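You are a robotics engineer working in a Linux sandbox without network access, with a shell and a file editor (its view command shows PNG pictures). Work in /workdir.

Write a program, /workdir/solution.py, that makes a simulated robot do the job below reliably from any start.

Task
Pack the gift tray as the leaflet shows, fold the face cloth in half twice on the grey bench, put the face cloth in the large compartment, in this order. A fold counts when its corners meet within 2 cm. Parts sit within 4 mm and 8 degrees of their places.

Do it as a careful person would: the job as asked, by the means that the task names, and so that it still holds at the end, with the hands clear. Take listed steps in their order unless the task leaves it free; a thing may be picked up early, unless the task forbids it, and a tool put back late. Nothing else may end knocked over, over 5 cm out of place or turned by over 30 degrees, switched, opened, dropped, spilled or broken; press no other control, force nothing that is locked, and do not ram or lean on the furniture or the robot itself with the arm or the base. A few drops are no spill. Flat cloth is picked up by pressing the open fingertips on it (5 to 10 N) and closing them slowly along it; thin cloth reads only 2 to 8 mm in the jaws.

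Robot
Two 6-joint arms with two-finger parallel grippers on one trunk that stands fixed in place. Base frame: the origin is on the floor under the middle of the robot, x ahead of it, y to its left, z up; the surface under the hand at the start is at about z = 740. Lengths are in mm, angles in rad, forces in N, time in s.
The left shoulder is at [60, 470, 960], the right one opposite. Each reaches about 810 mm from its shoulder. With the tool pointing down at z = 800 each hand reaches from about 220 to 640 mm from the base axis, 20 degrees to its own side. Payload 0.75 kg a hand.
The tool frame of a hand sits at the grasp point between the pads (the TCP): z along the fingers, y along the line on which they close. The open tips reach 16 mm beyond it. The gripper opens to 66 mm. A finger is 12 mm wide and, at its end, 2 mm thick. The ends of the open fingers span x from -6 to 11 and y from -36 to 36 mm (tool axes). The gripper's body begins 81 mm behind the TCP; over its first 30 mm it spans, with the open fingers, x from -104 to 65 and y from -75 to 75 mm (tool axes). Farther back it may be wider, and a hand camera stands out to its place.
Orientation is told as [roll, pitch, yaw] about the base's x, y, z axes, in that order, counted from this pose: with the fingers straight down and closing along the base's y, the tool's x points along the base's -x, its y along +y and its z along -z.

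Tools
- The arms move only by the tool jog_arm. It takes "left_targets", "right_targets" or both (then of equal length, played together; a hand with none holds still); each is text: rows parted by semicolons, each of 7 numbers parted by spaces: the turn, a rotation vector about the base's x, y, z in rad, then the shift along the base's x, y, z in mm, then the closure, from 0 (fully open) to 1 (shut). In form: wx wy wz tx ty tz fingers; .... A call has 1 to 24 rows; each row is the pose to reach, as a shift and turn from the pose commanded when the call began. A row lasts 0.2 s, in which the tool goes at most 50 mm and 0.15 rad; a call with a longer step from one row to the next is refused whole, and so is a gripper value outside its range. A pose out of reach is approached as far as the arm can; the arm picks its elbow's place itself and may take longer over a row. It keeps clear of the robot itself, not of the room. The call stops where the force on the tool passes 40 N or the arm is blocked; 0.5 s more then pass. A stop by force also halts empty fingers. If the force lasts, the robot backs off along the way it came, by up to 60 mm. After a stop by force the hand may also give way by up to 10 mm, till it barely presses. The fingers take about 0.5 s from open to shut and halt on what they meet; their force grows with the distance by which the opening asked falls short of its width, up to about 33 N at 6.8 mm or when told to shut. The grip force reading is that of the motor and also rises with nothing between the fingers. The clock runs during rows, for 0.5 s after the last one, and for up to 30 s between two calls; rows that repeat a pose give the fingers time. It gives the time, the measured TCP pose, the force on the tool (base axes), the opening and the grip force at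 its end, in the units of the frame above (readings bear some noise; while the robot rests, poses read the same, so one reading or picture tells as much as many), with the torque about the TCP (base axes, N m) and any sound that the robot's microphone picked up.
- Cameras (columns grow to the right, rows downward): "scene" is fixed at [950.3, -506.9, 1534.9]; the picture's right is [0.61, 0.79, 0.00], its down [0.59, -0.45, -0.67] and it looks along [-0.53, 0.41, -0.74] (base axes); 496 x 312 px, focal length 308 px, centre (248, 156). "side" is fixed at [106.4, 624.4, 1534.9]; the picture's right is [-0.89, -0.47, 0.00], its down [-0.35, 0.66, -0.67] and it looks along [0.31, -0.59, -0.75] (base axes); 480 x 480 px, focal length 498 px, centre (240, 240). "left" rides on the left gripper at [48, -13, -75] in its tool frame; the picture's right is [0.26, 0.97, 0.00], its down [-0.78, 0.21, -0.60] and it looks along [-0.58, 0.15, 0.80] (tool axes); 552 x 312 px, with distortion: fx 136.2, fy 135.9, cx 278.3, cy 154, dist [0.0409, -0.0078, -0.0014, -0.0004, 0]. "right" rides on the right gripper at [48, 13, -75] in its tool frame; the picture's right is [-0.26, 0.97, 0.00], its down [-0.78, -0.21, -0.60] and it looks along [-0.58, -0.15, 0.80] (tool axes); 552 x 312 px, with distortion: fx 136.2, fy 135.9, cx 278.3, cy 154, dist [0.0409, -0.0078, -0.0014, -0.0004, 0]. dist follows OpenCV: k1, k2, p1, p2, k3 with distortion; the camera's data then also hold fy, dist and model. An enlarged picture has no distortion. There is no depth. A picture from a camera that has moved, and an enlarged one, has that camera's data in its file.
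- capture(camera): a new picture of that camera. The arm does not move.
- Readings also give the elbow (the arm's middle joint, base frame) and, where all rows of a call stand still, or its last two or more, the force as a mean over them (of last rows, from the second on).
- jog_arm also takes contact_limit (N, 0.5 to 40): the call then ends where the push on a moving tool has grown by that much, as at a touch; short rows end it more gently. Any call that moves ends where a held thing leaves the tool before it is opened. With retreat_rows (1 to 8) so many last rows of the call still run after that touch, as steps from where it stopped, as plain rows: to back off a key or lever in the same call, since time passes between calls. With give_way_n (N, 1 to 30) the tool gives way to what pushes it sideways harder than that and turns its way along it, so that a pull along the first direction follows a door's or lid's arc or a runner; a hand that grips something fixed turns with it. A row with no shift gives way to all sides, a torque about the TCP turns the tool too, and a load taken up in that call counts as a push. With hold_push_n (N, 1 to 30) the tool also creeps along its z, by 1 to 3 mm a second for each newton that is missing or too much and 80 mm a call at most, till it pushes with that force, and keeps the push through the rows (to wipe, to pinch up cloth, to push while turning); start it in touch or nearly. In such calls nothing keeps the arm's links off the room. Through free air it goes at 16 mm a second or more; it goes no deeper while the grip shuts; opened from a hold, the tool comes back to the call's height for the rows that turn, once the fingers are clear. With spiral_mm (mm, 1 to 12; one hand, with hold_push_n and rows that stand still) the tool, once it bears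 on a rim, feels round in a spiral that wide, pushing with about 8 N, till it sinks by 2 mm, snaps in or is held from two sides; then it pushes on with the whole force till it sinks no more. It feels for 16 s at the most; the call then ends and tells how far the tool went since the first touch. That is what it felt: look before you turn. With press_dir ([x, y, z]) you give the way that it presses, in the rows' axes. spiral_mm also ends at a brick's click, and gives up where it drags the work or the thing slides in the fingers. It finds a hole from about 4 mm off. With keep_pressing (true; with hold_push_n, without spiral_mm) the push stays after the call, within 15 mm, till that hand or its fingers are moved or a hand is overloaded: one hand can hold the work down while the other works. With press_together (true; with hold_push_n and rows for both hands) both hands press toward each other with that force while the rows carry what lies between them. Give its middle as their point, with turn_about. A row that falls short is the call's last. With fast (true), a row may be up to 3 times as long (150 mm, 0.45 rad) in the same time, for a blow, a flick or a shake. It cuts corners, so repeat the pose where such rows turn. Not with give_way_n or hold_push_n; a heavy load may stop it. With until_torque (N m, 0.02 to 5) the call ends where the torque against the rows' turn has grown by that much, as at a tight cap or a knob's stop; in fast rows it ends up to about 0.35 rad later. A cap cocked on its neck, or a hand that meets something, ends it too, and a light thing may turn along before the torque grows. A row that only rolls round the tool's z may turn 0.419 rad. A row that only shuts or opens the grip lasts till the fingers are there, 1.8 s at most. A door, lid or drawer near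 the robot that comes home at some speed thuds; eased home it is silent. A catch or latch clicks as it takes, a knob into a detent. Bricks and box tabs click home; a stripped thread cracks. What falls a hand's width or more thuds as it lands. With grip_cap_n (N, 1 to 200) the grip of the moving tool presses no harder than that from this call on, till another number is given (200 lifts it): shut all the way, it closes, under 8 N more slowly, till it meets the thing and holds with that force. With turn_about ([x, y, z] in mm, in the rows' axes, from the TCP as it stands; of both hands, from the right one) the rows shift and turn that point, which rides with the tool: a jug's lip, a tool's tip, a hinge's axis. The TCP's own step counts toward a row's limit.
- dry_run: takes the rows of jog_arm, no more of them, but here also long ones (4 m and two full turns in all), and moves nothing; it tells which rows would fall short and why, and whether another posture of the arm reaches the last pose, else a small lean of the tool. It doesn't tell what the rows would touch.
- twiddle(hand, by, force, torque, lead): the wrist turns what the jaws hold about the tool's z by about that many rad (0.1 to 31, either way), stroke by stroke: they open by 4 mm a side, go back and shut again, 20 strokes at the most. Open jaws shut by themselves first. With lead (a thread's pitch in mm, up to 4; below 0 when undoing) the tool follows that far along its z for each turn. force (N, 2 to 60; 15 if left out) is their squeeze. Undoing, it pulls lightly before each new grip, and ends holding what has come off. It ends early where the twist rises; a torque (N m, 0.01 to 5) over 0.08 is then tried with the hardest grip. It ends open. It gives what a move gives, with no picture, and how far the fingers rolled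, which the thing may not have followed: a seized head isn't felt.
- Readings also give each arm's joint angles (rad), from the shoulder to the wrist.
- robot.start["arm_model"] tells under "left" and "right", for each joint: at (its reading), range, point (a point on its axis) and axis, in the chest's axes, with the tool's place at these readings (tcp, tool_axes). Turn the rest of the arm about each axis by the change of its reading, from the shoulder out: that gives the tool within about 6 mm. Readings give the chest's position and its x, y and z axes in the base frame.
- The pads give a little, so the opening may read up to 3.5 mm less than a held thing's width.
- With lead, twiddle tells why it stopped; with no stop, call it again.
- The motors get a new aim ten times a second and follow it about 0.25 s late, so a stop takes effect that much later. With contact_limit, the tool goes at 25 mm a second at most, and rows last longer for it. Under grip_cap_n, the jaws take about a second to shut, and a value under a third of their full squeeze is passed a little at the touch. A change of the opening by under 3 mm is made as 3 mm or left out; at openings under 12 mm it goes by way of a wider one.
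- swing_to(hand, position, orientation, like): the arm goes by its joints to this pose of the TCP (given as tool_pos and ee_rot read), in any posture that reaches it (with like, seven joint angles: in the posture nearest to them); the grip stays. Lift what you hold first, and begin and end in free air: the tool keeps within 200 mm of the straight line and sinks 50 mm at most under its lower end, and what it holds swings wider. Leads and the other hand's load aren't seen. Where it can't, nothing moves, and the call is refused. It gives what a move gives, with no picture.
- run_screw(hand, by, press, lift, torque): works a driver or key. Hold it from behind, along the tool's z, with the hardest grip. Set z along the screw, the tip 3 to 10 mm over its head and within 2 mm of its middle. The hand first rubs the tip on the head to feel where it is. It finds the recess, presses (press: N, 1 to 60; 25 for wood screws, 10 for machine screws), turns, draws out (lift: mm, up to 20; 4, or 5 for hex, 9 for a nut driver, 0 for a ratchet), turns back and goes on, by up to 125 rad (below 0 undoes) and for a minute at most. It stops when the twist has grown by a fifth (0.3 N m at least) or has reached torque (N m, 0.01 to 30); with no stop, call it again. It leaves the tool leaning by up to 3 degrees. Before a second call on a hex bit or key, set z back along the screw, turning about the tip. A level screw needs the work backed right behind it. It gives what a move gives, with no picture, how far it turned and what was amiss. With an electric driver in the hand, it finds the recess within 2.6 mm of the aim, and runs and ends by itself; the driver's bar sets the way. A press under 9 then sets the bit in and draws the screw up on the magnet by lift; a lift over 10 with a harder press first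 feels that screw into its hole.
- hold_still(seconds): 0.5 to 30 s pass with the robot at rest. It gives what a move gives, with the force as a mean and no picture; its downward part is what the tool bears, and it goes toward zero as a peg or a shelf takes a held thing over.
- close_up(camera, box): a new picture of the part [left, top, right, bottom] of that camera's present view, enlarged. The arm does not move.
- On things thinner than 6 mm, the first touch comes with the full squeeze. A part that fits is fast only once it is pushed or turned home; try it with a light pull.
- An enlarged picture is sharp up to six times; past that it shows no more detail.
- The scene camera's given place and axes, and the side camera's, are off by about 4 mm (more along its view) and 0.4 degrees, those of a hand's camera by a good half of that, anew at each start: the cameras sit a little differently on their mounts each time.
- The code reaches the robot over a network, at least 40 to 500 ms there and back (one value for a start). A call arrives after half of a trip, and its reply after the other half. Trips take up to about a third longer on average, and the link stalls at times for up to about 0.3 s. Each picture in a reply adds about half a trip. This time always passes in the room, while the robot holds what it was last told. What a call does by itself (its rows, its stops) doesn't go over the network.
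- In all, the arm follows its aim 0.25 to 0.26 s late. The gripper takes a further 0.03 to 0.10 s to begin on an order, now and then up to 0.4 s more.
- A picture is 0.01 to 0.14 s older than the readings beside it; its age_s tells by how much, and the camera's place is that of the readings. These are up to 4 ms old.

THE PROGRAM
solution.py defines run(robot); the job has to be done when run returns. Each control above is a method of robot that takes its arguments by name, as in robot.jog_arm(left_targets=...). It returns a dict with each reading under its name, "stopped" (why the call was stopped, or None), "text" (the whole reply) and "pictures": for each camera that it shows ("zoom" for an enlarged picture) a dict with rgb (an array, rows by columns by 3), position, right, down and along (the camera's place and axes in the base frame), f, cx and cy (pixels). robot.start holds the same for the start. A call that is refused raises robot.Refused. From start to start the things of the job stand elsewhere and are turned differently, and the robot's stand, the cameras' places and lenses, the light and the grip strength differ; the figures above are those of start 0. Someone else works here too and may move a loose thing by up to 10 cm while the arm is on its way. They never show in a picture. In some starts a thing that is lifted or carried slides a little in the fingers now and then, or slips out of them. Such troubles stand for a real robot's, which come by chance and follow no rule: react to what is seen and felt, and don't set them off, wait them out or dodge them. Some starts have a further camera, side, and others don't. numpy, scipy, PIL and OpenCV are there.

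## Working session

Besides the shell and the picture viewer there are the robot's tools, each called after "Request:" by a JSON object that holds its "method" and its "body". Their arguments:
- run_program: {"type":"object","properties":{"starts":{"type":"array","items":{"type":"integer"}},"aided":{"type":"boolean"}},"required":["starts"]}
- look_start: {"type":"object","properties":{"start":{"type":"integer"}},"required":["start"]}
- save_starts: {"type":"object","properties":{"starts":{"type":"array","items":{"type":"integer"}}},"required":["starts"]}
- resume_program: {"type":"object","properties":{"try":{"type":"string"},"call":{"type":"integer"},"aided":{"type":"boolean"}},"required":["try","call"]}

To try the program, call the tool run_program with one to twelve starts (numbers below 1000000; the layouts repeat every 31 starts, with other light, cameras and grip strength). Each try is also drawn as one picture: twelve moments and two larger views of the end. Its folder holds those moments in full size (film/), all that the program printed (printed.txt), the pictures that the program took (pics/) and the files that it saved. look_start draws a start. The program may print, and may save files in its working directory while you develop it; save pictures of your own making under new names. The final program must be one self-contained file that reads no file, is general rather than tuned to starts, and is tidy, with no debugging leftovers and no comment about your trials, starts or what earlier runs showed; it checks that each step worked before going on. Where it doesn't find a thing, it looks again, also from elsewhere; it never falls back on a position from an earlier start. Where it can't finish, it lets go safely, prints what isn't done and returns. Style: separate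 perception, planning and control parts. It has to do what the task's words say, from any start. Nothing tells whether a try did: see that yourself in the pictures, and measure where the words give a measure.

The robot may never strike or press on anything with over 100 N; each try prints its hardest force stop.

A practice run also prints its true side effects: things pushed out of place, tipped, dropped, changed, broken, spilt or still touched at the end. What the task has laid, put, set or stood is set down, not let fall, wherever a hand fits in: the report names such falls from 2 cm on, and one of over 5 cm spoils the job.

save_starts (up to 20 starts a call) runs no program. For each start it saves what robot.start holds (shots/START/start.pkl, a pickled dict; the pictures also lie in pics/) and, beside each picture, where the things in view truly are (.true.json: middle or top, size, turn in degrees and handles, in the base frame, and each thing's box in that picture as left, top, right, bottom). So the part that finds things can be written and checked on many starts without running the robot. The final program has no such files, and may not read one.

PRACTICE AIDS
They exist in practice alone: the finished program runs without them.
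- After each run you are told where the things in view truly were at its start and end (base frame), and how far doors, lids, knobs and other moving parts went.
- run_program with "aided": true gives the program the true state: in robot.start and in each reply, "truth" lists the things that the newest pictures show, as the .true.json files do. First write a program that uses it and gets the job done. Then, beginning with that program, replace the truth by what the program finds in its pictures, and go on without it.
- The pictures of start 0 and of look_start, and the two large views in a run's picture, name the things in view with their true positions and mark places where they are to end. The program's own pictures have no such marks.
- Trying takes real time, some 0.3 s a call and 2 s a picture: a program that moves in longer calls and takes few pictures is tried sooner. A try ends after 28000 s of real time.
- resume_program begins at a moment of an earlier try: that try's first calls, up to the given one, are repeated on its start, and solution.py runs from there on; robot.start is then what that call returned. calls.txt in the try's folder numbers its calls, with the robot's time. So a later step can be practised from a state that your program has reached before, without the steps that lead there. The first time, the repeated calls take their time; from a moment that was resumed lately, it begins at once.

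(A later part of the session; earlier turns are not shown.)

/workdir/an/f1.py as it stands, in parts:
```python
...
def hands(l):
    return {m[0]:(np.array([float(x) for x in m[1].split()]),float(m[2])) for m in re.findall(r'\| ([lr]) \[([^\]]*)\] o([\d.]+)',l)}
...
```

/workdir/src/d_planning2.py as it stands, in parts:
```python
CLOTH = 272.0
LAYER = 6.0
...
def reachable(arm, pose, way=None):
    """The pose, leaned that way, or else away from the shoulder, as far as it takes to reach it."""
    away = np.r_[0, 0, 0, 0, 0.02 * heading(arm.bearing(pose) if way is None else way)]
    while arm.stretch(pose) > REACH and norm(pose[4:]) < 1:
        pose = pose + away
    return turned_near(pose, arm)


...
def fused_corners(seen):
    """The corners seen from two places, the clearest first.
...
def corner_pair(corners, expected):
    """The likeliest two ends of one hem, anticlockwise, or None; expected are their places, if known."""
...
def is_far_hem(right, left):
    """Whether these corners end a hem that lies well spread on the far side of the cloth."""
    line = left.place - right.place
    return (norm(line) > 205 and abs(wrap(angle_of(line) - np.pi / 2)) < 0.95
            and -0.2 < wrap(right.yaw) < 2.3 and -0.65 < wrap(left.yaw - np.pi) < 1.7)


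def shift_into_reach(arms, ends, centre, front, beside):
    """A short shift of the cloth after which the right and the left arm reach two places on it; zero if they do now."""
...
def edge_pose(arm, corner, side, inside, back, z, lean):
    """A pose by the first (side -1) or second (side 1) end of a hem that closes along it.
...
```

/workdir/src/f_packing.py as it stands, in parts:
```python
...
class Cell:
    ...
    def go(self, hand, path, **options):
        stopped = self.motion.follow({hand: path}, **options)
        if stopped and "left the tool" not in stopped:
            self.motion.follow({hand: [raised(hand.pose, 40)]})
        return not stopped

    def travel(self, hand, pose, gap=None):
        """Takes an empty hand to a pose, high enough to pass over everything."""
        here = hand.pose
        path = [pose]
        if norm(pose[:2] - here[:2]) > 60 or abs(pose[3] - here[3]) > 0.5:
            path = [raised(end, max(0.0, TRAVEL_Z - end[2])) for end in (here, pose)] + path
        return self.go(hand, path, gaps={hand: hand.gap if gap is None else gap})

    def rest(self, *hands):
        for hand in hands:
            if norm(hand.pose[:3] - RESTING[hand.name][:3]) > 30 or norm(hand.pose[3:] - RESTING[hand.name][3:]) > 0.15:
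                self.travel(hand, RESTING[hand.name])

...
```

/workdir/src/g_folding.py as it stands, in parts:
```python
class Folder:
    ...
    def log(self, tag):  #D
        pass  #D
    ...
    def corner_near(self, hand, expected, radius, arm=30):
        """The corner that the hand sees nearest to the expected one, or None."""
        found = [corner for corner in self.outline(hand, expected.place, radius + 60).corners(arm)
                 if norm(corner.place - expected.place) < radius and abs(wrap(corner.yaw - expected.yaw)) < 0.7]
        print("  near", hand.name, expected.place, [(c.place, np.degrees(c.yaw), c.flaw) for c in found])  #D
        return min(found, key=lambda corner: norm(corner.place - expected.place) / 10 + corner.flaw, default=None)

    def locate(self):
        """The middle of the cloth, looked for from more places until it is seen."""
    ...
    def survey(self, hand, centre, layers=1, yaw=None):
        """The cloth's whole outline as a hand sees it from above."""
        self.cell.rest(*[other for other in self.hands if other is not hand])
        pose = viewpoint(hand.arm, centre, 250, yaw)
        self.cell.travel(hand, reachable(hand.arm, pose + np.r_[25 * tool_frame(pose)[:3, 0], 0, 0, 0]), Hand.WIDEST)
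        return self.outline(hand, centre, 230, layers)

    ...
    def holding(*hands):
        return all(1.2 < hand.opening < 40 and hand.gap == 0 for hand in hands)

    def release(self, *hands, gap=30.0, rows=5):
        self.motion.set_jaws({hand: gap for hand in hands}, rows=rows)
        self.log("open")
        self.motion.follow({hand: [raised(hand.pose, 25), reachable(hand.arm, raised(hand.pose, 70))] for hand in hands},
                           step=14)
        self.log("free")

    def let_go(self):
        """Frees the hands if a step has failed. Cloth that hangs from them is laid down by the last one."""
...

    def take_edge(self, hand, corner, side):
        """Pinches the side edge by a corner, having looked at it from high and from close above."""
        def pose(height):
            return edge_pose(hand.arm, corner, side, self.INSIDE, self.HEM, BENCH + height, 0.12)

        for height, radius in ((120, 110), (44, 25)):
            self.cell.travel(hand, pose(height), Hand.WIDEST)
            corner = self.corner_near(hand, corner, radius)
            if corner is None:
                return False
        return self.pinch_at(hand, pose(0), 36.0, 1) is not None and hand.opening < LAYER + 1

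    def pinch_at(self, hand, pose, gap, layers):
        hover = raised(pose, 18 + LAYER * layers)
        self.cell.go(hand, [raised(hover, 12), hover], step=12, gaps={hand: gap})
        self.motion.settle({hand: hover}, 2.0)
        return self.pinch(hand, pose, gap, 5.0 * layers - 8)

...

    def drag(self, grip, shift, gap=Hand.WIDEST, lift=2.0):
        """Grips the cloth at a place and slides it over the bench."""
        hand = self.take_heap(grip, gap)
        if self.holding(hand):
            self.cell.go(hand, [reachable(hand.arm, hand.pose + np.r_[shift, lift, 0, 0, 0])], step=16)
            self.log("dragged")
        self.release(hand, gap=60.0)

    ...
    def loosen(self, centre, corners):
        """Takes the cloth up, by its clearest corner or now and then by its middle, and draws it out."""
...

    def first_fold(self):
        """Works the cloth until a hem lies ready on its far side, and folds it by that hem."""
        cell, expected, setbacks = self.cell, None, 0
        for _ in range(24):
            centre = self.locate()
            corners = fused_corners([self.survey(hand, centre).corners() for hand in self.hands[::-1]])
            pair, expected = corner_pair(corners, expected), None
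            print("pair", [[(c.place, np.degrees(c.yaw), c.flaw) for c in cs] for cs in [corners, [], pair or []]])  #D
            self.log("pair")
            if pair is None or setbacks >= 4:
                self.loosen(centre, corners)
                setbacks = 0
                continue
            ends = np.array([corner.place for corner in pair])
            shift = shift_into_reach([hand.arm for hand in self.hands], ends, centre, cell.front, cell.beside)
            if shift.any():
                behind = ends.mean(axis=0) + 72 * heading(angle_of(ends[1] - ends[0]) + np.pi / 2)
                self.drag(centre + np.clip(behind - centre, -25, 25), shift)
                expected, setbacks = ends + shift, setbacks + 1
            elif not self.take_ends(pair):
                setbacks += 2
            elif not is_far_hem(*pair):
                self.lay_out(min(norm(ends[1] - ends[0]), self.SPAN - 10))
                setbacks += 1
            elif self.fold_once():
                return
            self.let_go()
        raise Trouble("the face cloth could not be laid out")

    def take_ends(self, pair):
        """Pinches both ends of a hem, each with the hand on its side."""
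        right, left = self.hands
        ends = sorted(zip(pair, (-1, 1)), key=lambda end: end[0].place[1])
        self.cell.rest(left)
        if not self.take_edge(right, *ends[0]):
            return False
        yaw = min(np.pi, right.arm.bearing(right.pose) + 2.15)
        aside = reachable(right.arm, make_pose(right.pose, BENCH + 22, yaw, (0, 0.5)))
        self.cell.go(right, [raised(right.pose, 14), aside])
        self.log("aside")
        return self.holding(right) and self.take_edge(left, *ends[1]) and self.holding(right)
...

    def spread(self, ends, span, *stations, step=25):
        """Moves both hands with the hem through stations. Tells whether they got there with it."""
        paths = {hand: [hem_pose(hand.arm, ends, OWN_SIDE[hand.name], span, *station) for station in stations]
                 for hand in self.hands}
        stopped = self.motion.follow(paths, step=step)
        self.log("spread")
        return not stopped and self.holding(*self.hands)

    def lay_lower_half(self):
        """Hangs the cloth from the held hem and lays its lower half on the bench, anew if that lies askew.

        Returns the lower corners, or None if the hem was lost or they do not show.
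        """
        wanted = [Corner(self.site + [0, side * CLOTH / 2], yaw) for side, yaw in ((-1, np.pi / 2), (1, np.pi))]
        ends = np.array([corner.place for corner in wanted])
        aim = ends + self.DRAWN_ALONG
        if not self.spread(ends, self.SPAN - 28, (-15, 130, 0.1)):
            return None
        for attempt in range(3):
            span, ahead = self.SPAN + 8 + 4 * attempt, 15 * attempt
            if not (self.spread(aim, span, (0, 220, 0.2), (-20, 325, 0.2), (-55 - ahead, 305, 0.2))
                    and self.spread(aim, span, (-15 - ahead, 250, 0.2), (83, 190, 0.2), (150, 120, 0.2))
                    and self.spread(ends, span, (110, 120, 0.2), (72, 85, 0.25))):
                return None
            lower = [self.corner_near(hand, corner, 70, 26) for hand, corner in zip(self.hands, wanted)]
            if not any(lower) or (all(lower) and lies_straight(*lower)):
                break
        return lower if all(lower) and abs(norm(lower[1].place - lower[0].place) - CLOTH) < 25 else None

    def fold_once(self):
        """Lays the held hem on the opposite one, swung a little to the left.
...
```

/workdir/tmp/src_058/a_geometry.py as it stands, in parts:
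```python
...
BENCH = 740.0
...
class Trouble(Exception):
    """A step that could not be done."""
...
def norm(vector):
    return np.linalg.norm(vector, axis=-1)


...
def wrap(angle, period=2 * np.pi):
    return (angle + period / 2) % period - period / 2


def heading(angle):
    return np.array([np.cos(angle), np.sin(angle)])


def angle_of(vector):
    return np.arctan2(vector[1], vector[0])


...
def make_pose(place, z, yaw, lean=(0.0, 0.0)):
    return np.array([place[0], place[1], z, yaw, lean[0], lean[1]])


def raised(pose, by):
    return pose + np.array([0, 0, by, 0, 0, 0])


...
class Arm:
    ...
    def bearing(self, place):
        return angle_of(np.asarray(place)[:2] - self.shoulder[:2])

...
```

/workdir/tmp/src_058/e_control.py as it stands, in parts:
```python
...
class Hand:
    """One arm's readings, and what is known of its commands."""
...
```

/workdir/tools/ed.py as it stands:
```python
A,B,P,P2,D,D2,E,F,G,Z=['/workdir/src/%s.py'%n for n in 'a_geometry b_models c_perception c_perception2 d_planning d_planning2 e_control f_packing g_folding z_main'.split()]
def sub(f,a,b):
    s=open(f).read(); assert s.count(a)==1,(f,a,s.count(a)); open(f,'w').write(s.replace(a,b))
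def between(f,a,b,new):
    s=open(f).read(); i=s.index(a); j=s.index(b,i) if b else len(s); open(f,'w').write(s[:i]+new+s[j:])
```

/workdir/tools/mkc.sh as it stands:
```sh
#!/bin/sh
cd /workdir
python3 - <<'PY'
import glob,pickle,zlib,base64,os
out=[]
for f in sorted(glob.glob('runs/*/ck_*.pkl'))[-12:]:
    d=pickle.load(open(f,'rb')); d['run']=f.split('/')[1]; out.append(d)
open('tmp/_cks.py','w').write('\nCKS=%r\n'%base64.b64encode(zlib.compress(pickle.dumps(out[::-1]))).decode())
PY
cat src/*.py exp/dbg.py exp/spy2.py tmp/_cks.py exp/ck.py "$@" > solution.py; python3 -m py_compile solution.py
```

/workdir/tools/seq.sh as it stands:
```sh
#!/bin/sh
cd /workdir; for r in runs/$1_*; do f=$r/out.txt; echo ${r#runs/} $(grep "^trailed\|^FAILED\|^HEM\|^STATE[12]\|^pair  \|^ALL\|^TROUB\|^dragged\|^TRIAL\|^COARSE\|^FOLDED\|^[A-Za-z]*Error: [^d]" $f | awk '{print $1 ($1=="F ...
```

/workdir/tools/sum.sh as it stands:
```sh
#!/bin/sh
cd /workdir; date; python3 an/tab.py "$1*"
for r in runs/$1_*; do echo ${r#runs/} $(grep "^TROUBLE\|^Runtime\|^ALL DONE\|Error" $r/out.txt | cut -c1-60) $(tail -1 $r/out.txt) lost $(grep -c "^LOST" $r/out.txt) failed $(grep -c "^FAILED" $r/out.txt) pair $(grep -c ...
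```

View /workdir/tmp/m.png

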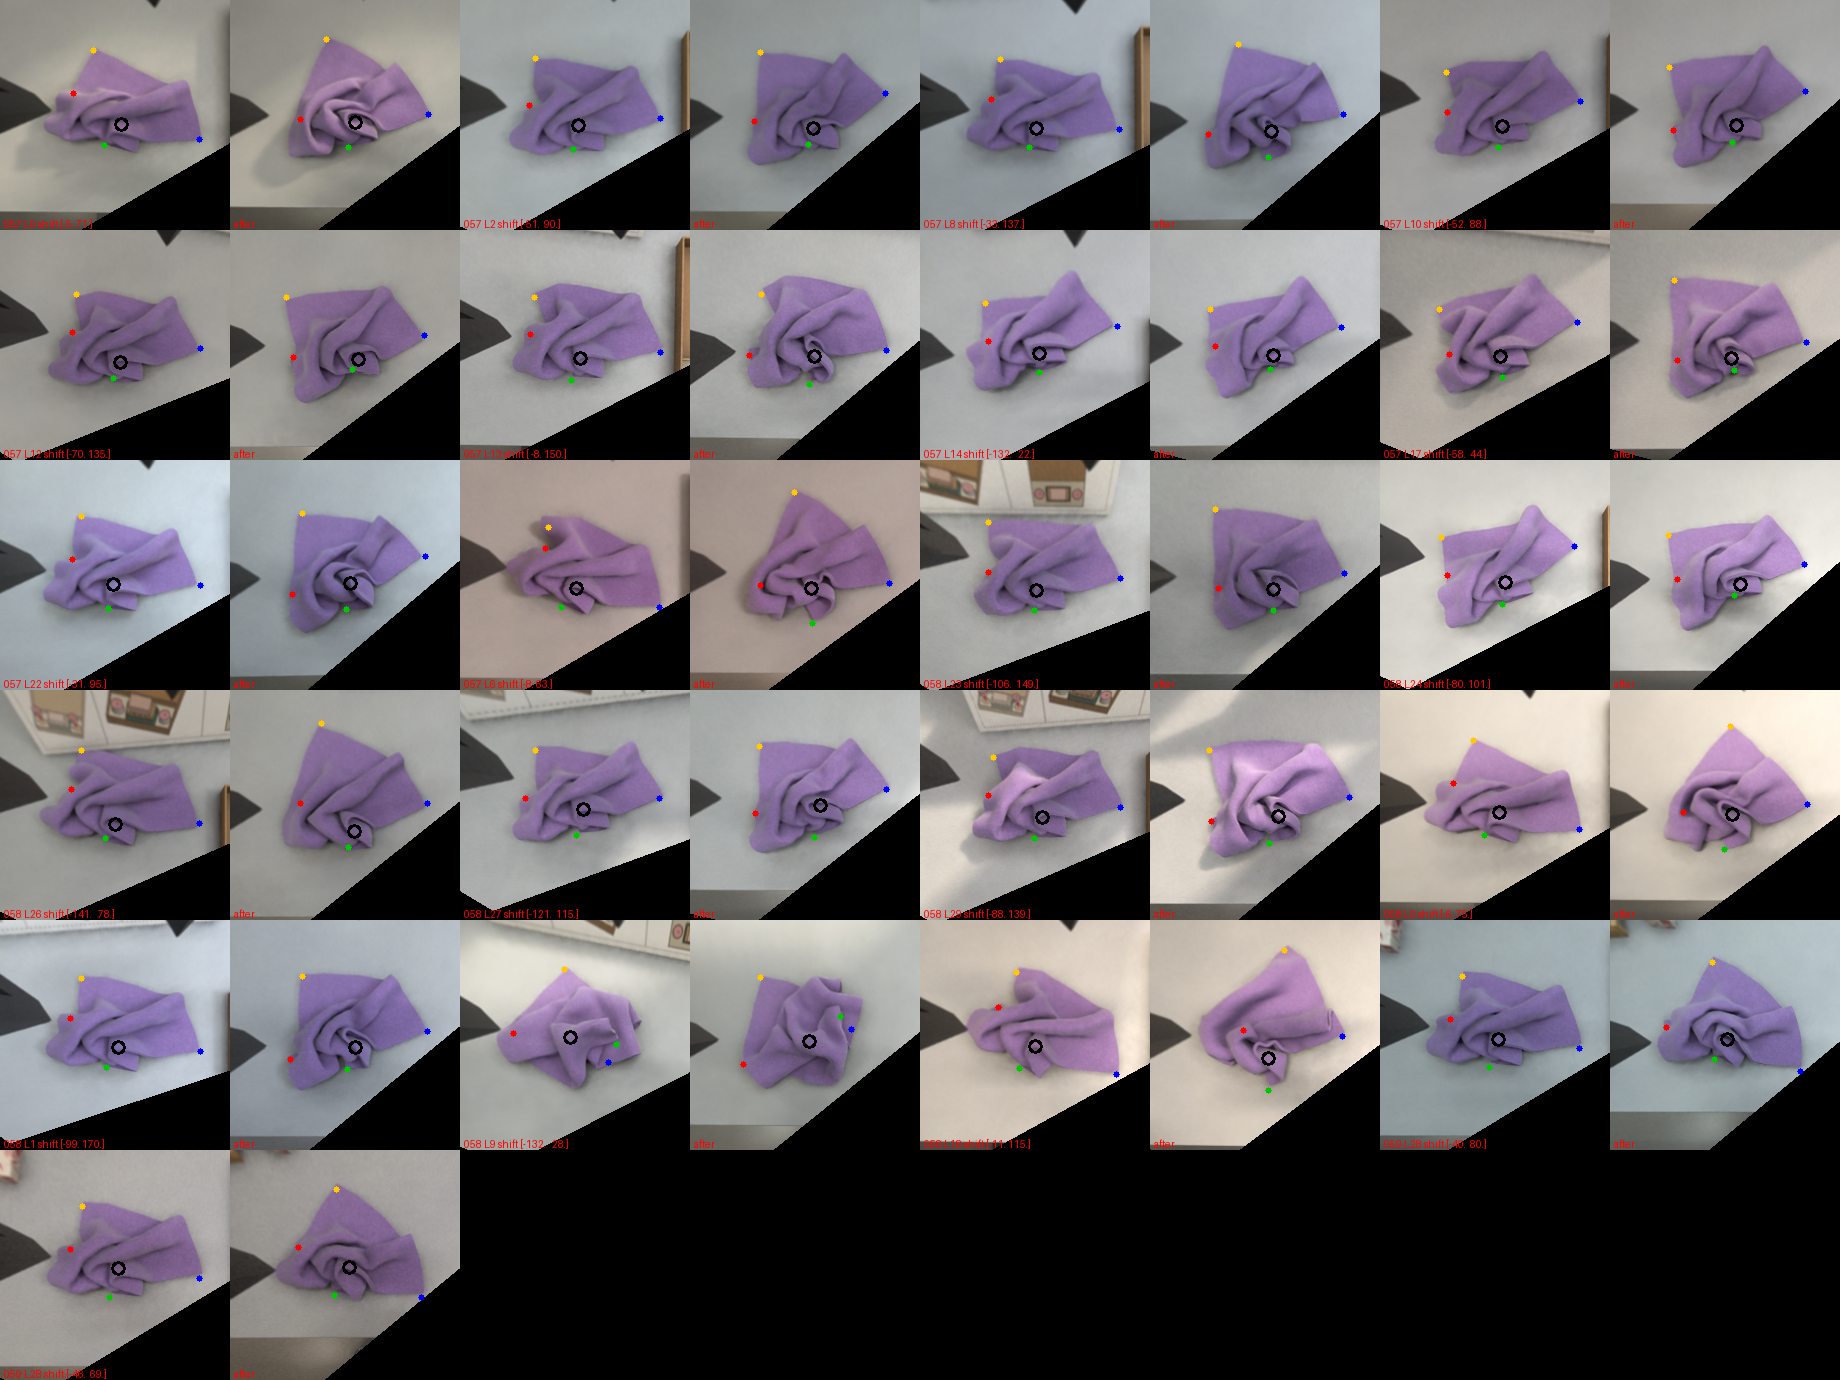

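```bash
cd /workdir; cp -r src tmp/src_059; cat > tmp/e.py <<'EOF'
from ed import *
between(G,'    def take_edge(','    def pinch_at(','''    def take_edge(self, hand, corner, side, careful):
        """Pinches the side edge by a corner, having looked at it from high and from close above.

        Tells whether it showed both times and a single layer is in the jaws. If careful, it pinches only what it saw.
        """
        def pose(height):
            return edge_pose(hand.arm, corner, side, self.INSIDE, self.HEM, BENCH + height, 0.12)

        for height, radius in ((120, 110 if careful else 40), (44, 25)):
            self.cell.travel(hand, pose(height), Hand.WIDEST)
            seen = self.corner_near(hand, corner, radius)
            if careful and not seen:
                return False
            corner = seen or corner
        return self.pinch_at(hand, pose(0), 36.0, 1) is not None and bool(seen) and hand.opening < LAYER + 1

''')
sub(G,'''    def drag(self, grip, shift, gap=Hand.WIDEST, lift=2.0):''','''    def drag(self, grip, shift, twist=0.0, gap=Hand.WIDEST, lift=2.0):''')
sub(G,'np.r_[shift, lift, 0, 0, 0])], step=16)','np.r_[shift, lift, twist, 0, 0])], step=16)')
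between(G,'    def first_fold(','    def spread(','''    def first_fold(self):
        """Works the cloth until a hem lies ready on its far side, and folds it by that hem."""
        cell, expected, setbacks = self.cell, None, 0.0
        for _ in range(32):
            centre = self.locate()
            corners = fused_corners([self.survey(hand, centre).corners() for hand in self.hands[::-1]])
            pair, expected = corner_pair(corners, expected), None
            print("pair", [[(c.place, np.degrees(c.yaw), c.flaw) for c in cs] for cs in [corners, [], pair or []]])  #D
            self.log("pair")
            ready = pair is not None and is_far_hem(*pair)
            if pair is None or setbacks >= (6 if ready else 4):
                self.loosen(centre, corners)
                setbacks = 0.0
                continue
            ends = np.array([corner.place for corner in pair])
            line = ends[1] - ends[0]
            shift = shift_into_reach([hand.arm for hand in self.hands], ends, centre, cell.front, cell.beside)
            if shift.any():
                behind = ends.mean(axis=0) + 72 * heading(angle_of(line) + np.pi / 2)
                twist = np.clip(wrap(np.pi / 2 - angle_of(line), np.pi), -0.45, 0.45)
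                self.drag(centre + np.clip(behind - centre, -25, 25), shift, twist)
                expected, setbacks = ends + shift, setbacks + 0.5
                continue
            careful = ready and setbacks < 1.5
            clean = self.take_ends(pair, careful)
            if ready and clean and self.fold_once():
                return
            if self.holding(*self.hands) and (clean or not careful):
                self.lay_out(min(norm(line), self.SPAN - 10))
            self.let_go()
            setbacks += 1
        raise Trouble("the face cloth could not be laid out")

    def take_ends(self, pair, careful):
        """Pinches both ends of a hem, each with the hand on its side. Tells whether both holds are clean."""
        right, left = self.hands
        ends = sorted(zip(pair, (-1, 1)), key=lambda end: end[0].place[1])
        self.cell.rest(left)
        clean = self.take_edge(right, *ends[0], careful)
        if not (clean if careful else self.holding(right)):
            return False
        yaw = min(np.pi, right.arm.bearing(right.pose) + 2.15)
        aside = reachable(right.arm, make_pose(right.pose, BENCH + 22, yaw, (0, 0.5)))
        self.cell.go(right, [raised(right.pose, 14), aside])
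        self.log("aside")
        return self.holding(right) and self.take_edge(left, *ends[1], careful) and self.holding(right) and clean

    def lay_out(self, span):
        """Hangs the cloth from both hands and lays it down so that its lower hem lies flat on the far side."""
        self.log("COARSE")
        ends = self.middle + [[60, -CLOTH / 2], [60, CLOTH / 2]]
        if (self.spread(ends, span - 28, (45, 130, 0.1))
                and self.spread(ends, span, (30, 220, 0.2), (0, 325, 0.2), (-45, 305, 0.2))
                and self.spread(ends, span, (-15, 250, 0.2), (83, 190, 0.2), (150, 110, 0.2), (180, 30, 0.2))):
            self.release(*self.hands, gap=45.0)

''')
sub(G,'(110, 120, 0.2), (72, 85, 0.25))','(110, 120, 0.25), (66, 90, 0.42))')
sub(D2,'''    return (norm(line) > 205 and abs(wrap(angle_of(line) - np.pi / 2)) < 0.95
            and -0.2 < wrap(right.yaw) < 2.3 and -0.65 < wrap(left.yaw - np.pi) < 1.7)''','''    return (norm(line) > 180 and abs(wrap(angle_of(line) - np.pi / 2)) < 1.0
            and -0.35 < wrap(right.yaw) < 2.3 and -0.85 < wrap(left.yaw - np.pi) < 1.7)''')
EOF
PYTHONPATH=tools python3 tmp/e.py; grep -n "folder.drag" src/*.py; sed -i 's/^LIMIT = .*/LIMIT = [1000, 1900]/' exp/dbg.py; tools/mkc.sh exp/g1.py; python3 -c "
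print([93+l for l in (18,23,0,4,6,9,28,20,7,17,25,26)])"; grep -h -A0 "^pair \[\[" runs/059_start152/out.txt runs/059_start183/out.txt runs/059_start214/out.txt | cut -c1-10 | wc -l
```

```text
src/f_packing.py:285:            self.folder.drag(grip, slide, gap=40.0, lift=30.0)
[111, 116, 93, 97, 99, 102, 121, 113, 100, 110, 118, 119]
83
```

Request:
{"method": "run_program", "body": {"starts": [111,116,93,97,99,102,493,113,100,110,118,119], "aided": true}}

```text
start 111: the program ran to its end; ended at 651 s after 410 calls; force stops 0; side effects: none; picture: runs/060_start111/film.png
truly, at the start (base frame, mm): soap dish middle [323.0, 127.0, 749.0], turned -18.0 degrees; slatted rack middle [437.0, 370.0, 751.0], turned -61.0 degrees; guest soap middle [455.0, 173.0, 751.0], turned -90.0 degrees; tea light middle [292.0, 402.0, 752.0], turned -151.0 degrees; tea light middle [441.0, 271.0, 752.0], turned 175.0 degrees; face cloth middle [419.0, -99.0, 760.0], its own corners [[464.0, -39.0, 743.0], [363.0, -73.0, 743.0], [353.0, -234.0, 743.0], [523.0, -68.0, 743.0]], 37% lying open; grey bench top [632.0, -102.0, 740.0], turned -90.0 degrees; large compartment top [477.0, -402.0, 744.0], turned -90.0 degrees; gift tray middle [427.0, -402.0, 754.0], turned -90.0 degrees; gift leaflet middle [781.0, -32.0, 873.0], turned -103.0 degrees
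truly, at the end (base frame, mm): soap dish middle [334.0, -404.0, 753.0], turned -90.0 degrees; slatted rack middle [333.0, -404.0, 759.0], turned -90.0 degrees; guest soap middle [333.0, -404.0, 782.0], turned -91.0 degrees; tea light middle [334.0, -481.0, 756.0], turned -30.0 degrees; tea light middle [334.0, -323.0, 756.0], turned 144.0 degrees; face cloth middle [476.0, -401.0, 757.0], its own corners [[548.0, -347.0, 747.0], [552.0, -344.0, 766.0], [544.0, -330.0, 760.0], [543.0, -344.0, 752.0]], 27% lying open; grey bench top [632.0, -102.0, 740.0], turned -90.0 degrees; large compartment top [477.0, -402.0, 744.0], turned -90.0 degrees; gift tray middle [427.0, -402.0, 754.0], turned -90.0 degrees

start 116: the program ran to its end; ended at 576 s after 381 calls; force stops 1, the hardest at 40 N; side effects: none; picture: runs/060_start116/film.png
truly, at the start (base frame, mm): soap dish middle [409.0, 30.0, 749.0], turned 7.0 degrees; slatted rack middle [327.0, 191.0, 751.0], turned 144.0 degrees; guest soap middle [489.0, 143.0, 751.0], turned -27.0 degrees; tea light middle [368.0, -106.0, 752.0], turned 163.0 degrees; tea light middle [435.0, 334.0, 752.0], turned 76.0 degrees; face cloth middle [507.0, -135.0, 760.0], its own corners [[511.0, -58.0, 745.0], [449.0, -135.0, 743.0], [502.0, -277.0, 743.0], [593.0, -59.0, 744.0]], 35% lying open; grey bench top [632.0, -152.0, 740.0], turned -90.0 degrees; large compartment top [477.0, -452.0, 744.0], turned -90.0 degrees; gift tray middle [427.0, -452.0, 754.0], turned -90.0 degrees; gift leaflet middle [705.0, -50.0, 873.0], turned -90.0 degrees
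truly, at the end (base frame, mm): soap dish middle [328.0, -452.0, 753.0], turned 90.0 degrees; slatted rack middle [328.0, -453.0, 759.0], turned 90.0 degrees; guest soap middle [328.0, -454.0, 782.0], turned -90.0 degrees; tea light middle [328.0, -532.0, 756.0], turned 12.0 degrees; tea light middle [328.0, -374.0, 756.0], turned 45.0 degrees; face cloth middle [468.0, -456.0, 758.0], its own corners [[536.0, -392.0, 747.0], [537.0, -399.0, 766.0], [532.0, -387.0, 759.0], [530.0, -390.0, 754.0]], 27% lying open; grey bench top [632.0, -152.0, 740.0], turned -90.0 degrees; large compartment top [471.0, -452.0, 744.0], turned -90.0 degrees; gift tray middle [421.0, -452.0, 754.0], turned -90.0 degrees

start 93: the program ran to its end; ended at 574 s after 422 calls; force stops 0; side effects: none; picture: runs/060_start93/film.png
truly, at the start (base frame, mm): soap dish middle [383.0, 130.0, 749.0], turned 165.0 degrees; slatted rack middle [374.0, 367.0, 751.0], turned 25.0 degrees; guest soap middle [594.0, 172.0, 751.0], turned 94.0 degrees; tea light middle [515.0, 264.0, 752.0], turned -93.0 degrees; tea light middle [345.0, 278.0, 752.0], turned 81.0 degrees; face cloth middle [447.0, -53.0, 761.0], its own corners [[482.0, 15.0, 743.0], [397.0, -36.0, 743.0], [407.0, -193.0, 743.0], [554.0, -18.0, 744.0]], 35% lying open; grey bench top [682.0, -52.0, 740.0], turned -90.0 degrees; large compartment top [527.0, -352.0, 744.0], turned -90.0 degrees; gift tray middle [477.0, -352.0, 754.0], turned -90.0 degrees
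truly, at the end (base frame, mm): soap dish middle [384.0, -352.0, 753.0], turned 90.0 degrees; slatted rack middle [384.0, -353.0, 759.0], turned -90.0 degrees; guest soap middle [383.0, -351.0, 782.0], turned 90.0 degrees; tea light middle [384.0, -433.0, 756.0], turned -123.0 degrees; tea light middle [382.0, -273.0, 756.0], turned 51.0 degrees; face cloth middle [527.0, -348.0, 757.0], its own corners [[597.0, -293.0, 747.0], [600.0, -290.0, 766.0], [600.0, -280.0, 760.0], [591.0, -289.0, 752.0]], 27% lying open; grey bench top [682.0, -52.0, 740.0], turned -90.0 degrees; large compartment top [527.0, -352.0, 744.0], turned -90.0 degrees; gift tray middle [477.0, -352.0, 754.0], turned -90.0 degrees

start 97: the program ran to its end; ended at 535 s after 394 calls; force stops 0; side effects: none; picture: runs/060_start97/film.png
truly, at the start (base frame, mm): soap dish middle [391.0, 277.0, 749.0], turned -69.0 degrees; slatted rack middle [366.0, 428.0, 751.0], turned 73.0 degrees; guest soap middle [474.0, 166.0, 751.0], turned -1.0 degrees; tea light middle [379.0, 128.0, 752.0], turned -151.0 degrees; tea light middle [475.0, 435.0, 752.0], turned -123.0 degrees; face cloth middle [416.0, -56.0, 762.0], its own corners [[454.0, 12.0, 744.0], [368.0, -36.0, 743.0], [374.0, -193.0, 743.0], [519.0, -22.0, 744.0]], 33% lying open; grey bench top [632.0, -52.0, 740.0], turned -90.0 degrees; large compartment top [477.0, -352.0, 744.0], turned -90.0 degrees; gift tray middle [427.0, -352.0, 754.0], turned -90.0 degrees
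truly, at the end (base frame, mm): soap dish middle [332.0, -352.0, 753.0], turned -90.0 degrees; slatted rack middle [332.0, -352.0, 759.0], turned -91.0 degrees; guest soap middle [333.0, -352.0, 782.0], turned -90.0 degrees; tea light middle [332.0, -431.0, 756.0], turned 179.0 degrees; tea light middle [334.0, -273.0, 756.0], turned 177.0 degrees; face cloth middle [474.0, -346.0, 758.0], its own corners [[544.0, -283.0, 748.0], [550.0, -290.0, 766.0], [534.0, -275.0, 760.0], [540.0, -291.0, 753.0]], 27% lying open; grey bench top [632.0, -52.0, 740.0], turned -90.0 degrees; large compartment top [477.0, -352.0, 744.0], turned -90.0 degrees; gift tray middle [427.0, -352.0, 754.0], turned -90.0 degrees

start 99: the program ran to its end; ended at 562 s after 410 calls; force stops 0; side effects: none; picture: runs/060_start99/film.png
truly, at the start (base frame, mm): soap dish middle [443.0, 152.0, 749.0], turned -110.0 degrees; slatted rack middle [340.0, 263.0, 751.0], turned -92.0 degrees; guest soap middle [519.0, 275.0, 751.0], turned -11.0 degrees; tea light middle [498.0, 359.0, 752.0], turned 132.0 degrees; tea light middle [503.0, 432.0, 752.0], turned 67.0 degrees; face cloth middle [460.0, -46.0, 762.0], its own corners [[503.0, 3.0, 743.0], [407.0, -23.0, 743.0], [407.0, -186.0, 743.0], [539.0, -3.0, 743.0]], 33% lying open; grey bench top [682.0, -52.0, 740.0], turned -90.0 degrees; large compartment top [527.0, -352.0, 744.0], turned -90.0 degrees; gift tray middle [477.0, -352.0, 754.0], turned -90.0 degrees
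truly, at the end (base frame, mm): soap dish middle [382.0, -353.0, 753.0], turned -90.0 degrees; slatted rack middle [382.0, -353.0, 759.0], turned -90.0 degrees; guest soap middle [382.0, -354.0, 782.0], turned -91.0 degrees; tea light middle [383.0, -433.0, 756.0], turned 71.0 degrees; tea light middle [383.0, -274.0, 756.0], turned 8.0 degrees; face cloth middle [521.0, -354.0, 758.0], its own corners [[589.0, -289.0, 748.0], [590.0, -292.0, 767.0], [580.0, -279.0, 760.0], [584.0, -293.0, 753.0]], 26% lying open; grey bench top [682.0, -52.0, 740.0], turned -90.0 degrees; large compartment top [526.0, -352.0, 744.0], turned -90.0 degrees; gift tray middle [476.0, -352.0, 754.0], turned -90.0 degrees

start 102: the program ran to its end; ended at 950 s after 656 calls; force stops 0; side effects: none; picture: runs/060_start102/film.png
truly, at the start (base frame, mm): soap dish middle [407.0, 22.0, 749.0], turned -84.0 degrees; slatted rack middle [389.0, 317.0, 751.0], turned -159.0 degrees; guest soap middle [448.0, 138.0, 751.0], turned 48.0 degrees; tea light middle [479.0, 419.0, 752.0], turned -105.0 degrees; tea light middle [522.0, 243.0, 752.0], turned 82.0 degrees; face cloth middle [490.0, -44.0, 761.0], its own corners [[516.0, 13.0, 743.0], [415.0, -31.0, 743.0], [496.0, -185.0, 743.0], [597.0, 5.0, 744.0]], 37% lying open; grey bench top [682.0, -52.0, 740.0], turned -90.0 degrees; large compartment top [527.0, -352.0, 744.0], turned -90.0 degrees; gift tray middle [477.0, -352.0, 754.0], turned -90.0 degrees
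truly, at the end (base frame, mm): soap dish middle [383.0, -355.0, 753.0], turned -90.0 degrees; slatted rack middle [384.0, -356.0, 759.0], turned 90.0 degrees; guest soap middle [384.0, -355.0, 782.0], turned -90.0 degrees; tea light middle [382.0, -274.0, 756.0], turned -164.0 degrees; tea light middle [382.0, -433.0, 756.0], turned 52.0 degrees; face cloth middle [519.0, -355.0, 757.0], its own corners [[584.0, -290.0, 747.0], [588.0, -293.0, 764.0], [587.0, -284.0, 759.0], [578.0, -292.0, 752.0]], 26% lying open; grey bench top [682.0, -52.0, 740.0], turned -90.0 degrees; large compartment top [526.0, -353.0, 744.0], turned -90.0 degrees; gift tray middle [476.0, -353.0, 754.0], turned -90.0 degrees

start 493: the program ran to its end; ended at 701 s after 498 calls; force stops 0; side effects: none; picture: runs/060_start493/film.png
truly, at the start (base frame, mm): soap dish middle [350.0, 416.0, 749.0], turned -36.0 degrees; slatted rack middle [595.0, 252.0, 751.0], turned 94.0 degrees; guest soap middle [621.0, 146.0, 751.0], turned 174.0 degrees; tea light middle [572.0, 433.0, 752.0], turned 105.0 degrees; tea light middle [495.0, 340.0, 752.0], turned -143.0 degrees; face cloth middle [459.0, -34.0, 762.0], its own corners [[485.0, 39.0, 745.0], [405.0, -25.0, 743.0], [437.0, -174.0, 743.0], [555.0, 20.0, 744.0]], 33% lying open; grey bench top [682.0, -52.0, 740.0], turned -90.0 degrees; large compartment top [527.0, -352.0, 744.0], turned -90.0 degrees; gift tray middle [477.0, -352.0, 754.0], turned -90.0 degrees; gift leaflet middle [818.0, -137.0, 873.0], turned -72.0 degrees
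truly, at the end (base frame, mm): soap dish middle [381.0, -354.0, 753.0], turned -90.0 degrees; slatted rack middle [381.0, -356.0, 759.0], turned 91.0 degrees; guest soap middle [380.0, -356.0, 782.0], turned 90.0 degrees; tea light middle [380.0, -275.0, 756.0], turned 45.0 degrees; tea light middle [380.0, -433.0, 756.0], turned 153.0 degrees; face cloth middle [519.0, -352.0, 757.0], its own corners [[585.0, -291.0, 747.0], [592.0, -294.0, 766.0], [584.0, -279.0, 757.0], [586.0, -293.0, 753.0]], 28% lying open; grey bench top [682.0, -52.0, 740.0], turned -90.0 degrees; large compartment top [524.0, -353.0, 744.0], turned -90.0 degrees; gift tray middle [474.0, -353.0, 754.0], turned -90.0 degrees

start 113: the program ran to its end; ended at 662 s after 442 calls; force stops 0; side effects: none; picture: runs/060_start113/film.png
truly, at the start (base frame, mm): soap dish middle [435.0, 368.0, 749.0], turned -65.0 degrees; slatted rack middle [316.0, 386.0, 751.0], turned 32.0 degrees; guest soap middle [438.0, 120.0, 751.0], turned -105.0 degrees; tea light middle [308.0, 168.0, 752.0], turned 154.0 degrees; tea light middle [447.0, 236.0, 752.0], turned 174.0 degrees; face cloth middle [401.0, -76.0, 761.0], its own corners [[419.0, -2.0, 747.0], [347.0, -74.0, 743.0], [394.0, -218.0, 743.0], [488.0, -11.0, 745.0]], 33% lying open; grey bench top [632.0, -102.0, 740.0], turned -90.0 degrees; large compartment top [477.0, -402.0, 744.0], turned -90.0 degrees
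truly, at the end (base frame, mm): soap dish middle [332.0, -402.0, 753.0], turned -90.0 degrees; slatted rack middle [334.0, -402.0, 759.0], turned -90.0 degrees; guest soap middle [332.0, -400.0, 782.0], turned -90.0 degrees; tea light middle [333.0, -481.0, 756.0], turned -27.0 degrees; tea light middle [333.0, -323.0, 756.0], turned 144.0 degrees; face cloth middle [471.0, -402.0, 758.0], its own corners [[539.0, -342.0, 747.0], [537.0, -338.0, 765.0], [534.0, -330.0, 756.0], [536.0, -344.0, 752.0]], 25% lying open; grey bench top [632.0, -102.0, 740.0], turned -90.0 degrees; large compartment top [476.0, -402.0, 744.0], turned -90.0 degrees; gift tray middle [426.0, -402.0, 754.0], turned -90.0 degrees

start 100: the program ran to its end; ended at 661 s after 483 calls; force stops 0; side effects: none; picture: runs/060_start100/film.png
truly, at the start (base frame, mm): soap dish middle [301.0, 182.0, 749.0], turned -129.0 degrees; slatted rack middle [510.0, 253.0, 751.0], turned -116.0 degrees; guest soap middle [309.0, 349.0, 751.0], turned 35.0 degrees; tea light middle [375.0, 482.0, 752.0], turned 18.0 degrees; tea light middle [411.0, 281.0, 752.0], turned -50.0 degrees; face cloth middle [445.0, 33.0, 761.0], its own corners [[448.0, 116.0, 746.0], [391.0, 28.0, 743.0], [464.0, -108.0, 743.0], [519.0, 110.0, 745.0]], 34% lying open; grey bench top [632.0, -2.0, 740.0], turned -90.0 degrees; large compartment top [477.0, -302.0, 744.0], turned -90.0 degrees; gift tray middle [427.0, -302.0, 754.0], turned -90.0 degrees
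truly, at the end (base frame, mm): soap dish middle [332.0, -303.0, 753.0], turned 90.0 degrees; slatted rack middle [331.0, -305.0, 759.0], turned -90.0 degrees; guest soap middle [332.0, -303.0, 782.0], turned -90.0 degrees; tea light middle [330.0, -224.0, 756.0], turned -41.0 degrees; tea light middle [332.0, -384.0, 756.0], turned -80.0 degrees; face cloth middle [467.0, -305.0, 758.0], its own corners [[528.0, -232.0, 748.0], [544.0, -252.0, 761.0], [520.0, -229.0, 760.0], [531.0, -247.0, 752.0]], 27% lying open; grey bench top [632.0, -2.0, 740.0], turned -90.0 degrees; large compartment top [474.0, -302.0, 744.0], turned -90.0 degrees; gift tray middle [424.0, -302.0, 754.0], turned -90.0 degrees

start 110: the program ran to its end; ended at 1179 s after 672 calls; force stops 0; side effects: face cloth is still touched; picture: runs/060_start110/film.png
truly, at the start (base frame, mm): soap dish middle [379.0, 116.0, 749.0], turned -85.0 degrees; slatted rack middle [579.0, 144.0, 751.0], turned -46.0 degrees; guest soap middle [327.0, 271.0, 751.0], turned -138.0 degrees; tea light middle [536.0, 360.0, 752.0], turned 98.0 degrees; tea light middle [508.0, 261.0, 752.0], turned 3.0 degrees; face cloth middle [512.0, -18.0, 760.0], its own corners [[496.0, 57.0, 743.0], [458.0, -31.0, 743.0], [549.0, -155.0, 743.0], [570.0, 74.0, 743.0]], 33% lying open; grey bench top [682.0, -52.0, 740.0], turned -90.0 degrees; large compartment top [527.0, -352.0, 744.0], turned -90.0 degrees
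truly, at the end (base frame, mm): soap dish middle [385.0, -352.0, 753.0], turned -90.0 degrees; slatted rack middle [385.0, -353.0, 759.0], turned -91.0 degrees; guest soap middle [384.0, -352.0, 782.0], turned 90.0 degrees; tea light middle [384.0, -273.0, 756.0], turned -140.0 degrees; tea light middle [383.0, -432.0, 756.0], turned 154.0 degrees; face cloth middle [406.0, 31.0, 753.0], its own corners [[467.0, 102.0, 763.0], [467.0, 90.0, 747.0], [458.0, 94.0, 747.0], [472.0, 107.0, 758.0]], 27% lying open; grey bench top [682.0, -52.0, 740.0], turned -90.0 degrees; large compartment top [527.0, -352.0, 744.0], turned -90.0 degrees; gift tray middle [477.0, -352.0, 754.0], turned -90.0 degrees; gift leaflet middle [793.0, -30.0, 873.0], turned -97.0 degrees

start 118: the program ran to its end; ended at 638 s after 390 calls; force stops 0; side effects: none; picture: runs/060_start118/film.png
truly, at the start (base frame, mm): soap dish middle [311.0, 480.0, 749.0], turned -169.0 degrees; slatted rack middle [440.0, 468.0, 751.0], turned -159.0 degrees; guest soap middle [295.0, 333.0, 751.0], turned 45.0 degrees; tea light middle [329.0, 180.0, 752.0], turned 113.0 degrees; tea light middle [525.0, 267.0, 752.0], turned 110.0 degrees; face cloth middle [406.0, 72.0, 762.0], its own corners [[447.0, 137.0, 744.0], [359.0, 91.0, 743.0], [370.0, -66.0, 743.0], [507.0, 110.0, 744.0]], 33% lying open; grey bench top [632.0, 48.0, 740.0], turned -90.0 degrees; large compartment top [477.0, -252.0, 744.0], turned -90.0 degrees; gift tray middle [427.0, -252.0, 754.0], turned -90.0 degrees
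truly, at the end (base frame, mm): soap dish middle [330.0, -254.0, 753.0], turned 90.0 degrees; slatted rack middle [331.0, -253.0, 759.0], turned 90.0 degrees; guest soap middle [331.0, -254.0, 782.0], turned -90.0 degrees; tea light middle [331.0, -333.0, 756.0], turned 114.0 degrees; tea light middle [331.0, -174.0, 756.0], turned 50.0 degrees; face cloth middle [472.0, -252.0, 757.0], its own corners [[534.0, -183.0, 748.0], [542.0, -196.0, 766.0], [534.0, -180.0, 761.0], [530.0, -183.0, 754.0]], 27% lying open; grey bench top [632.0, 48.0, 740.0], turned -90.0 degrees; large compartment top [475.0, -253.0, 744.0], turned -90.0 degrees; gift tray middle [425.0, -253.0, 754.0], turned -90.0 degrees

start 119: the program ran to its end; ended at 614 s after 387 calls; force stops 0; side effects: none; picture: runs/060_start119/film.png
truly, at the start (base frame, mm): soap dish middle [535.0, 165.0, 749.0], turned 137.0 degrees; slatted rack middle [426.0, 453.0, 751.0], turned 89.0 degrees; guest soap middle [383.0, 191.0, 751.0], turned 51.0 degrees; tea light middle [456.0, 271.0, 752.0], turned -164.0 degrees; tea light middle [420.0, 341.0, 752.0], turned 137.0 degrees; face cloth middle [546.0, -63.0, 760.0], its own corners [[571.0, 9.0, 745.0], [491.0, -48.0, 743.0], [515.0, -203.0, 743.0], [636.0, -7.0, 743.0]], 34% lying open; grey bench top [632.0, -52.0, 740.0], turned -90.0 degrees; large compartment top [477.0, -352.0, 744.0], turned -90.0 degrees; gift tray middle [427.0, -352.0, 754.0], turned -90.0 degrees; gift leaflet middle [745.0, -151.0, 873.0], turned -85.0 degrees
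truly, at the end (base frame, mm): soap dish middle [335.0, -352.0, 753.0], turned 90.0 degrees; slatted rack middle [335.0, -353.0, 759.0], turned -90.0 degrees; guest soap middle [335.0, -353.0, 782.0], turned -90.0 degrees; tea light middle [335.0, -273.0, 756.0], turned 166.0 degrees; tea light middle [335.0, -431.0, 756.0], turned 108.0 degrees; face cloth middle [472.0, -359.0, 758.0], its own corners [[542.0, -299.0, 747.0], [543.0, -299.0, 768.0], [536.0, -285.0, 760.0], [535.0, -300.0, 753.0]], 27% lying open; grey bench top [632.0, -52.0, 740.0], turned -90.0 degrees; large compartment top [477.0, -352.0, 744.0], turned -90.0 degrees; gift tray middle [427.0, -352.0, 754.0], turned -90.0 degrees
```

```bash
cd /workdir; tools/sum.sh 060; tools/seq.sh 060
```

```text
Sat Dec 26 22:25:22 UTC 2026
60_start100  f1 L   2,-13 R  -7,  4 | pin dy  -8 -10 -11 off   3 o 9.6  8.5 |   4,-13  -4,  7  11,-13 S25 |   3,-15  -8,  3  16,-20 S33
60_start102  f1 L  -5, -7 R  -2, 13 | pin dy  -9 -12 -12 off  13 o 6.8  6.1 |  -4, -6   4,  6   0,  2 S14 |  -6, -2   3,  6   4, -3 S12
60_start110  f1 L  -9,  4 R   8, 14 | pin dy -12 -14 -16 off  12 o 6.7  5.5 |  -9,  4   5, 17  -2, 16 S19
60_start111  f1 L  -6, -1 R  -1,  8 | pin dy  -9 -11 -13 off   6 o 8.2  6.8 |  -5, -1  -5, 18   1,  7 S19 |  -5,  3  -4, 17   4,  3 S17
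60_start113  f1 L  -4,  0 R   5, 13 | pin dy -10 -13 -14 off  12 o 7.1  6.1 |  -3,  0  -2, 15  -4, 11 S15 |  -3, -2  -5, 12  -2,  4 S14
60_start116  f1 L  -7,  0 R   0, 10 | pin dy -15 -18 -12 off  16 o 7.7  7.5 |  -6,  1  -4,  6  -6,  0 S 7 |  -6,  2  -4,  5   1, -7 S13
60_start118  f1 L  -4,  3 R   3,  9 | pin dy -11 -17 -19 off   7 o 8.6  6.5 |  -3,  2   2,  9   5, -5 S14 |  -4,  0   0,  3   8,-13 S18
60_start119  f1 L  -8, -2 R  -3,  8 | pin dy -10 -12  -8 off  12 o 8.7  6.8 |  -7, -2  -7, 17  -1,  5 S19 |  -7, -1  -6, 14   1,  0 S16
60_start493  f1 L   1, -6 R   1,  8 | pin dy  -7 -13 -12 off   9 o 7.8  6.5 |   1, -4   1, 12   5, -1 S16 |   1, -2  -1, 12   7, -3 S17
060_start93  f1 L  -8,  1 R   7, 12 | pin dy -10 -14 -18 off   8 o 8.2  6.5 |  -7,  1   0, 15  -2,  9 S16 |  -6,  4   3, 13   3,  3 S13
060_start97  f1 L  -3,-13 R -10,  4 | pin dy -14 -16 -14 off   6 o 7.6  6.6 |  -2,-11  -8, 10   5, -3 S22 |  -4, -8 -10,  8   6, -7 S22
060_start99  f1 L  -5, -7 R  -3,  7 | pin dy -12 -16 -13 off  10 o 8.4  7.2 |  -4, -7  -8, 11  -1, -1 S18 |  -5, -4  -9, 10   1, -3 S16
060_start100 ALL DONE real 989 sim 661 lost 0 failed 0 pair 1 0 HEM 1 2 2
060_start102 ALL DONE real 1639 sim 950 lost 4 failed 0 pair 8 0 HEM HEM 1 2 2
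060_start110 if s.n > LIMIT[0] or time.time() - s.t0 > LIMIT[1]: rais RuntimeError: debug limit real 1902 sim 1179 lost 1 failed 2 pair 11 0 HEM 1 2
060_start111 ALL DONE real 992 sim 651 lost 0 failed 0 pair 2 0 HEM 1 2 2
060_start113 ALL DONE real 1030 sim 662 lost 0 failed 0 pair 2 0 HEM 1 2 2
060_start116 ALL DONE real 991 sim 576 lost 0 failed 0 pair 2 0 HEM 1 2 2
060_start118 ALL DONE real 961 sim 638 lost 0 failed 0 pair 1 0 HEM 1 2 2
060_start119 ALL DONE real 989 sim 614 lost 0 failed 0 pair 2 0 HEM 1 2 2
060_start493 ALL DONE real 1106 sim 701 lost 0 failed 0 pair 2 0 HEM 1 2 2
060_start93 ALL DONE real 916 sim 574 lost 0 failed 0 pair 2 0 HEM 1 2 2
060_start97 ALL DONE real 931 sim 535 lost 0 failed 0 pair 2 0 HEM 1 2 2
060_start99 ALL DONE real 939 sim 562 lost 0 failed 0 pair 2 0 HEM 1 2 2
060_start100 .H22ALL SPREAD 33
060_start102 d.d.HC.d.d.d.d.d.H22ALL SPREAD 12
060_start110 .C.d.C.ff.T.d.C.d.d.C.H2
060_start111 .d.H22ALL SPREAD 17
060_start113 .d.H22ALL SPREAD 14
060_start116 .d.H22ALL SPREAD 13
060_start118 .H22ALL SPREAD 18
060_start119 .d.H22ALL SPREAD 16
060_start493 .d.H22ALL SPREAD 17
060_start93 .d.H22ALL SPREAD 13
060_start97 .d.H22ALL SPREAD 22
060_start99 .d.H22ALL SPREAD 16
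```

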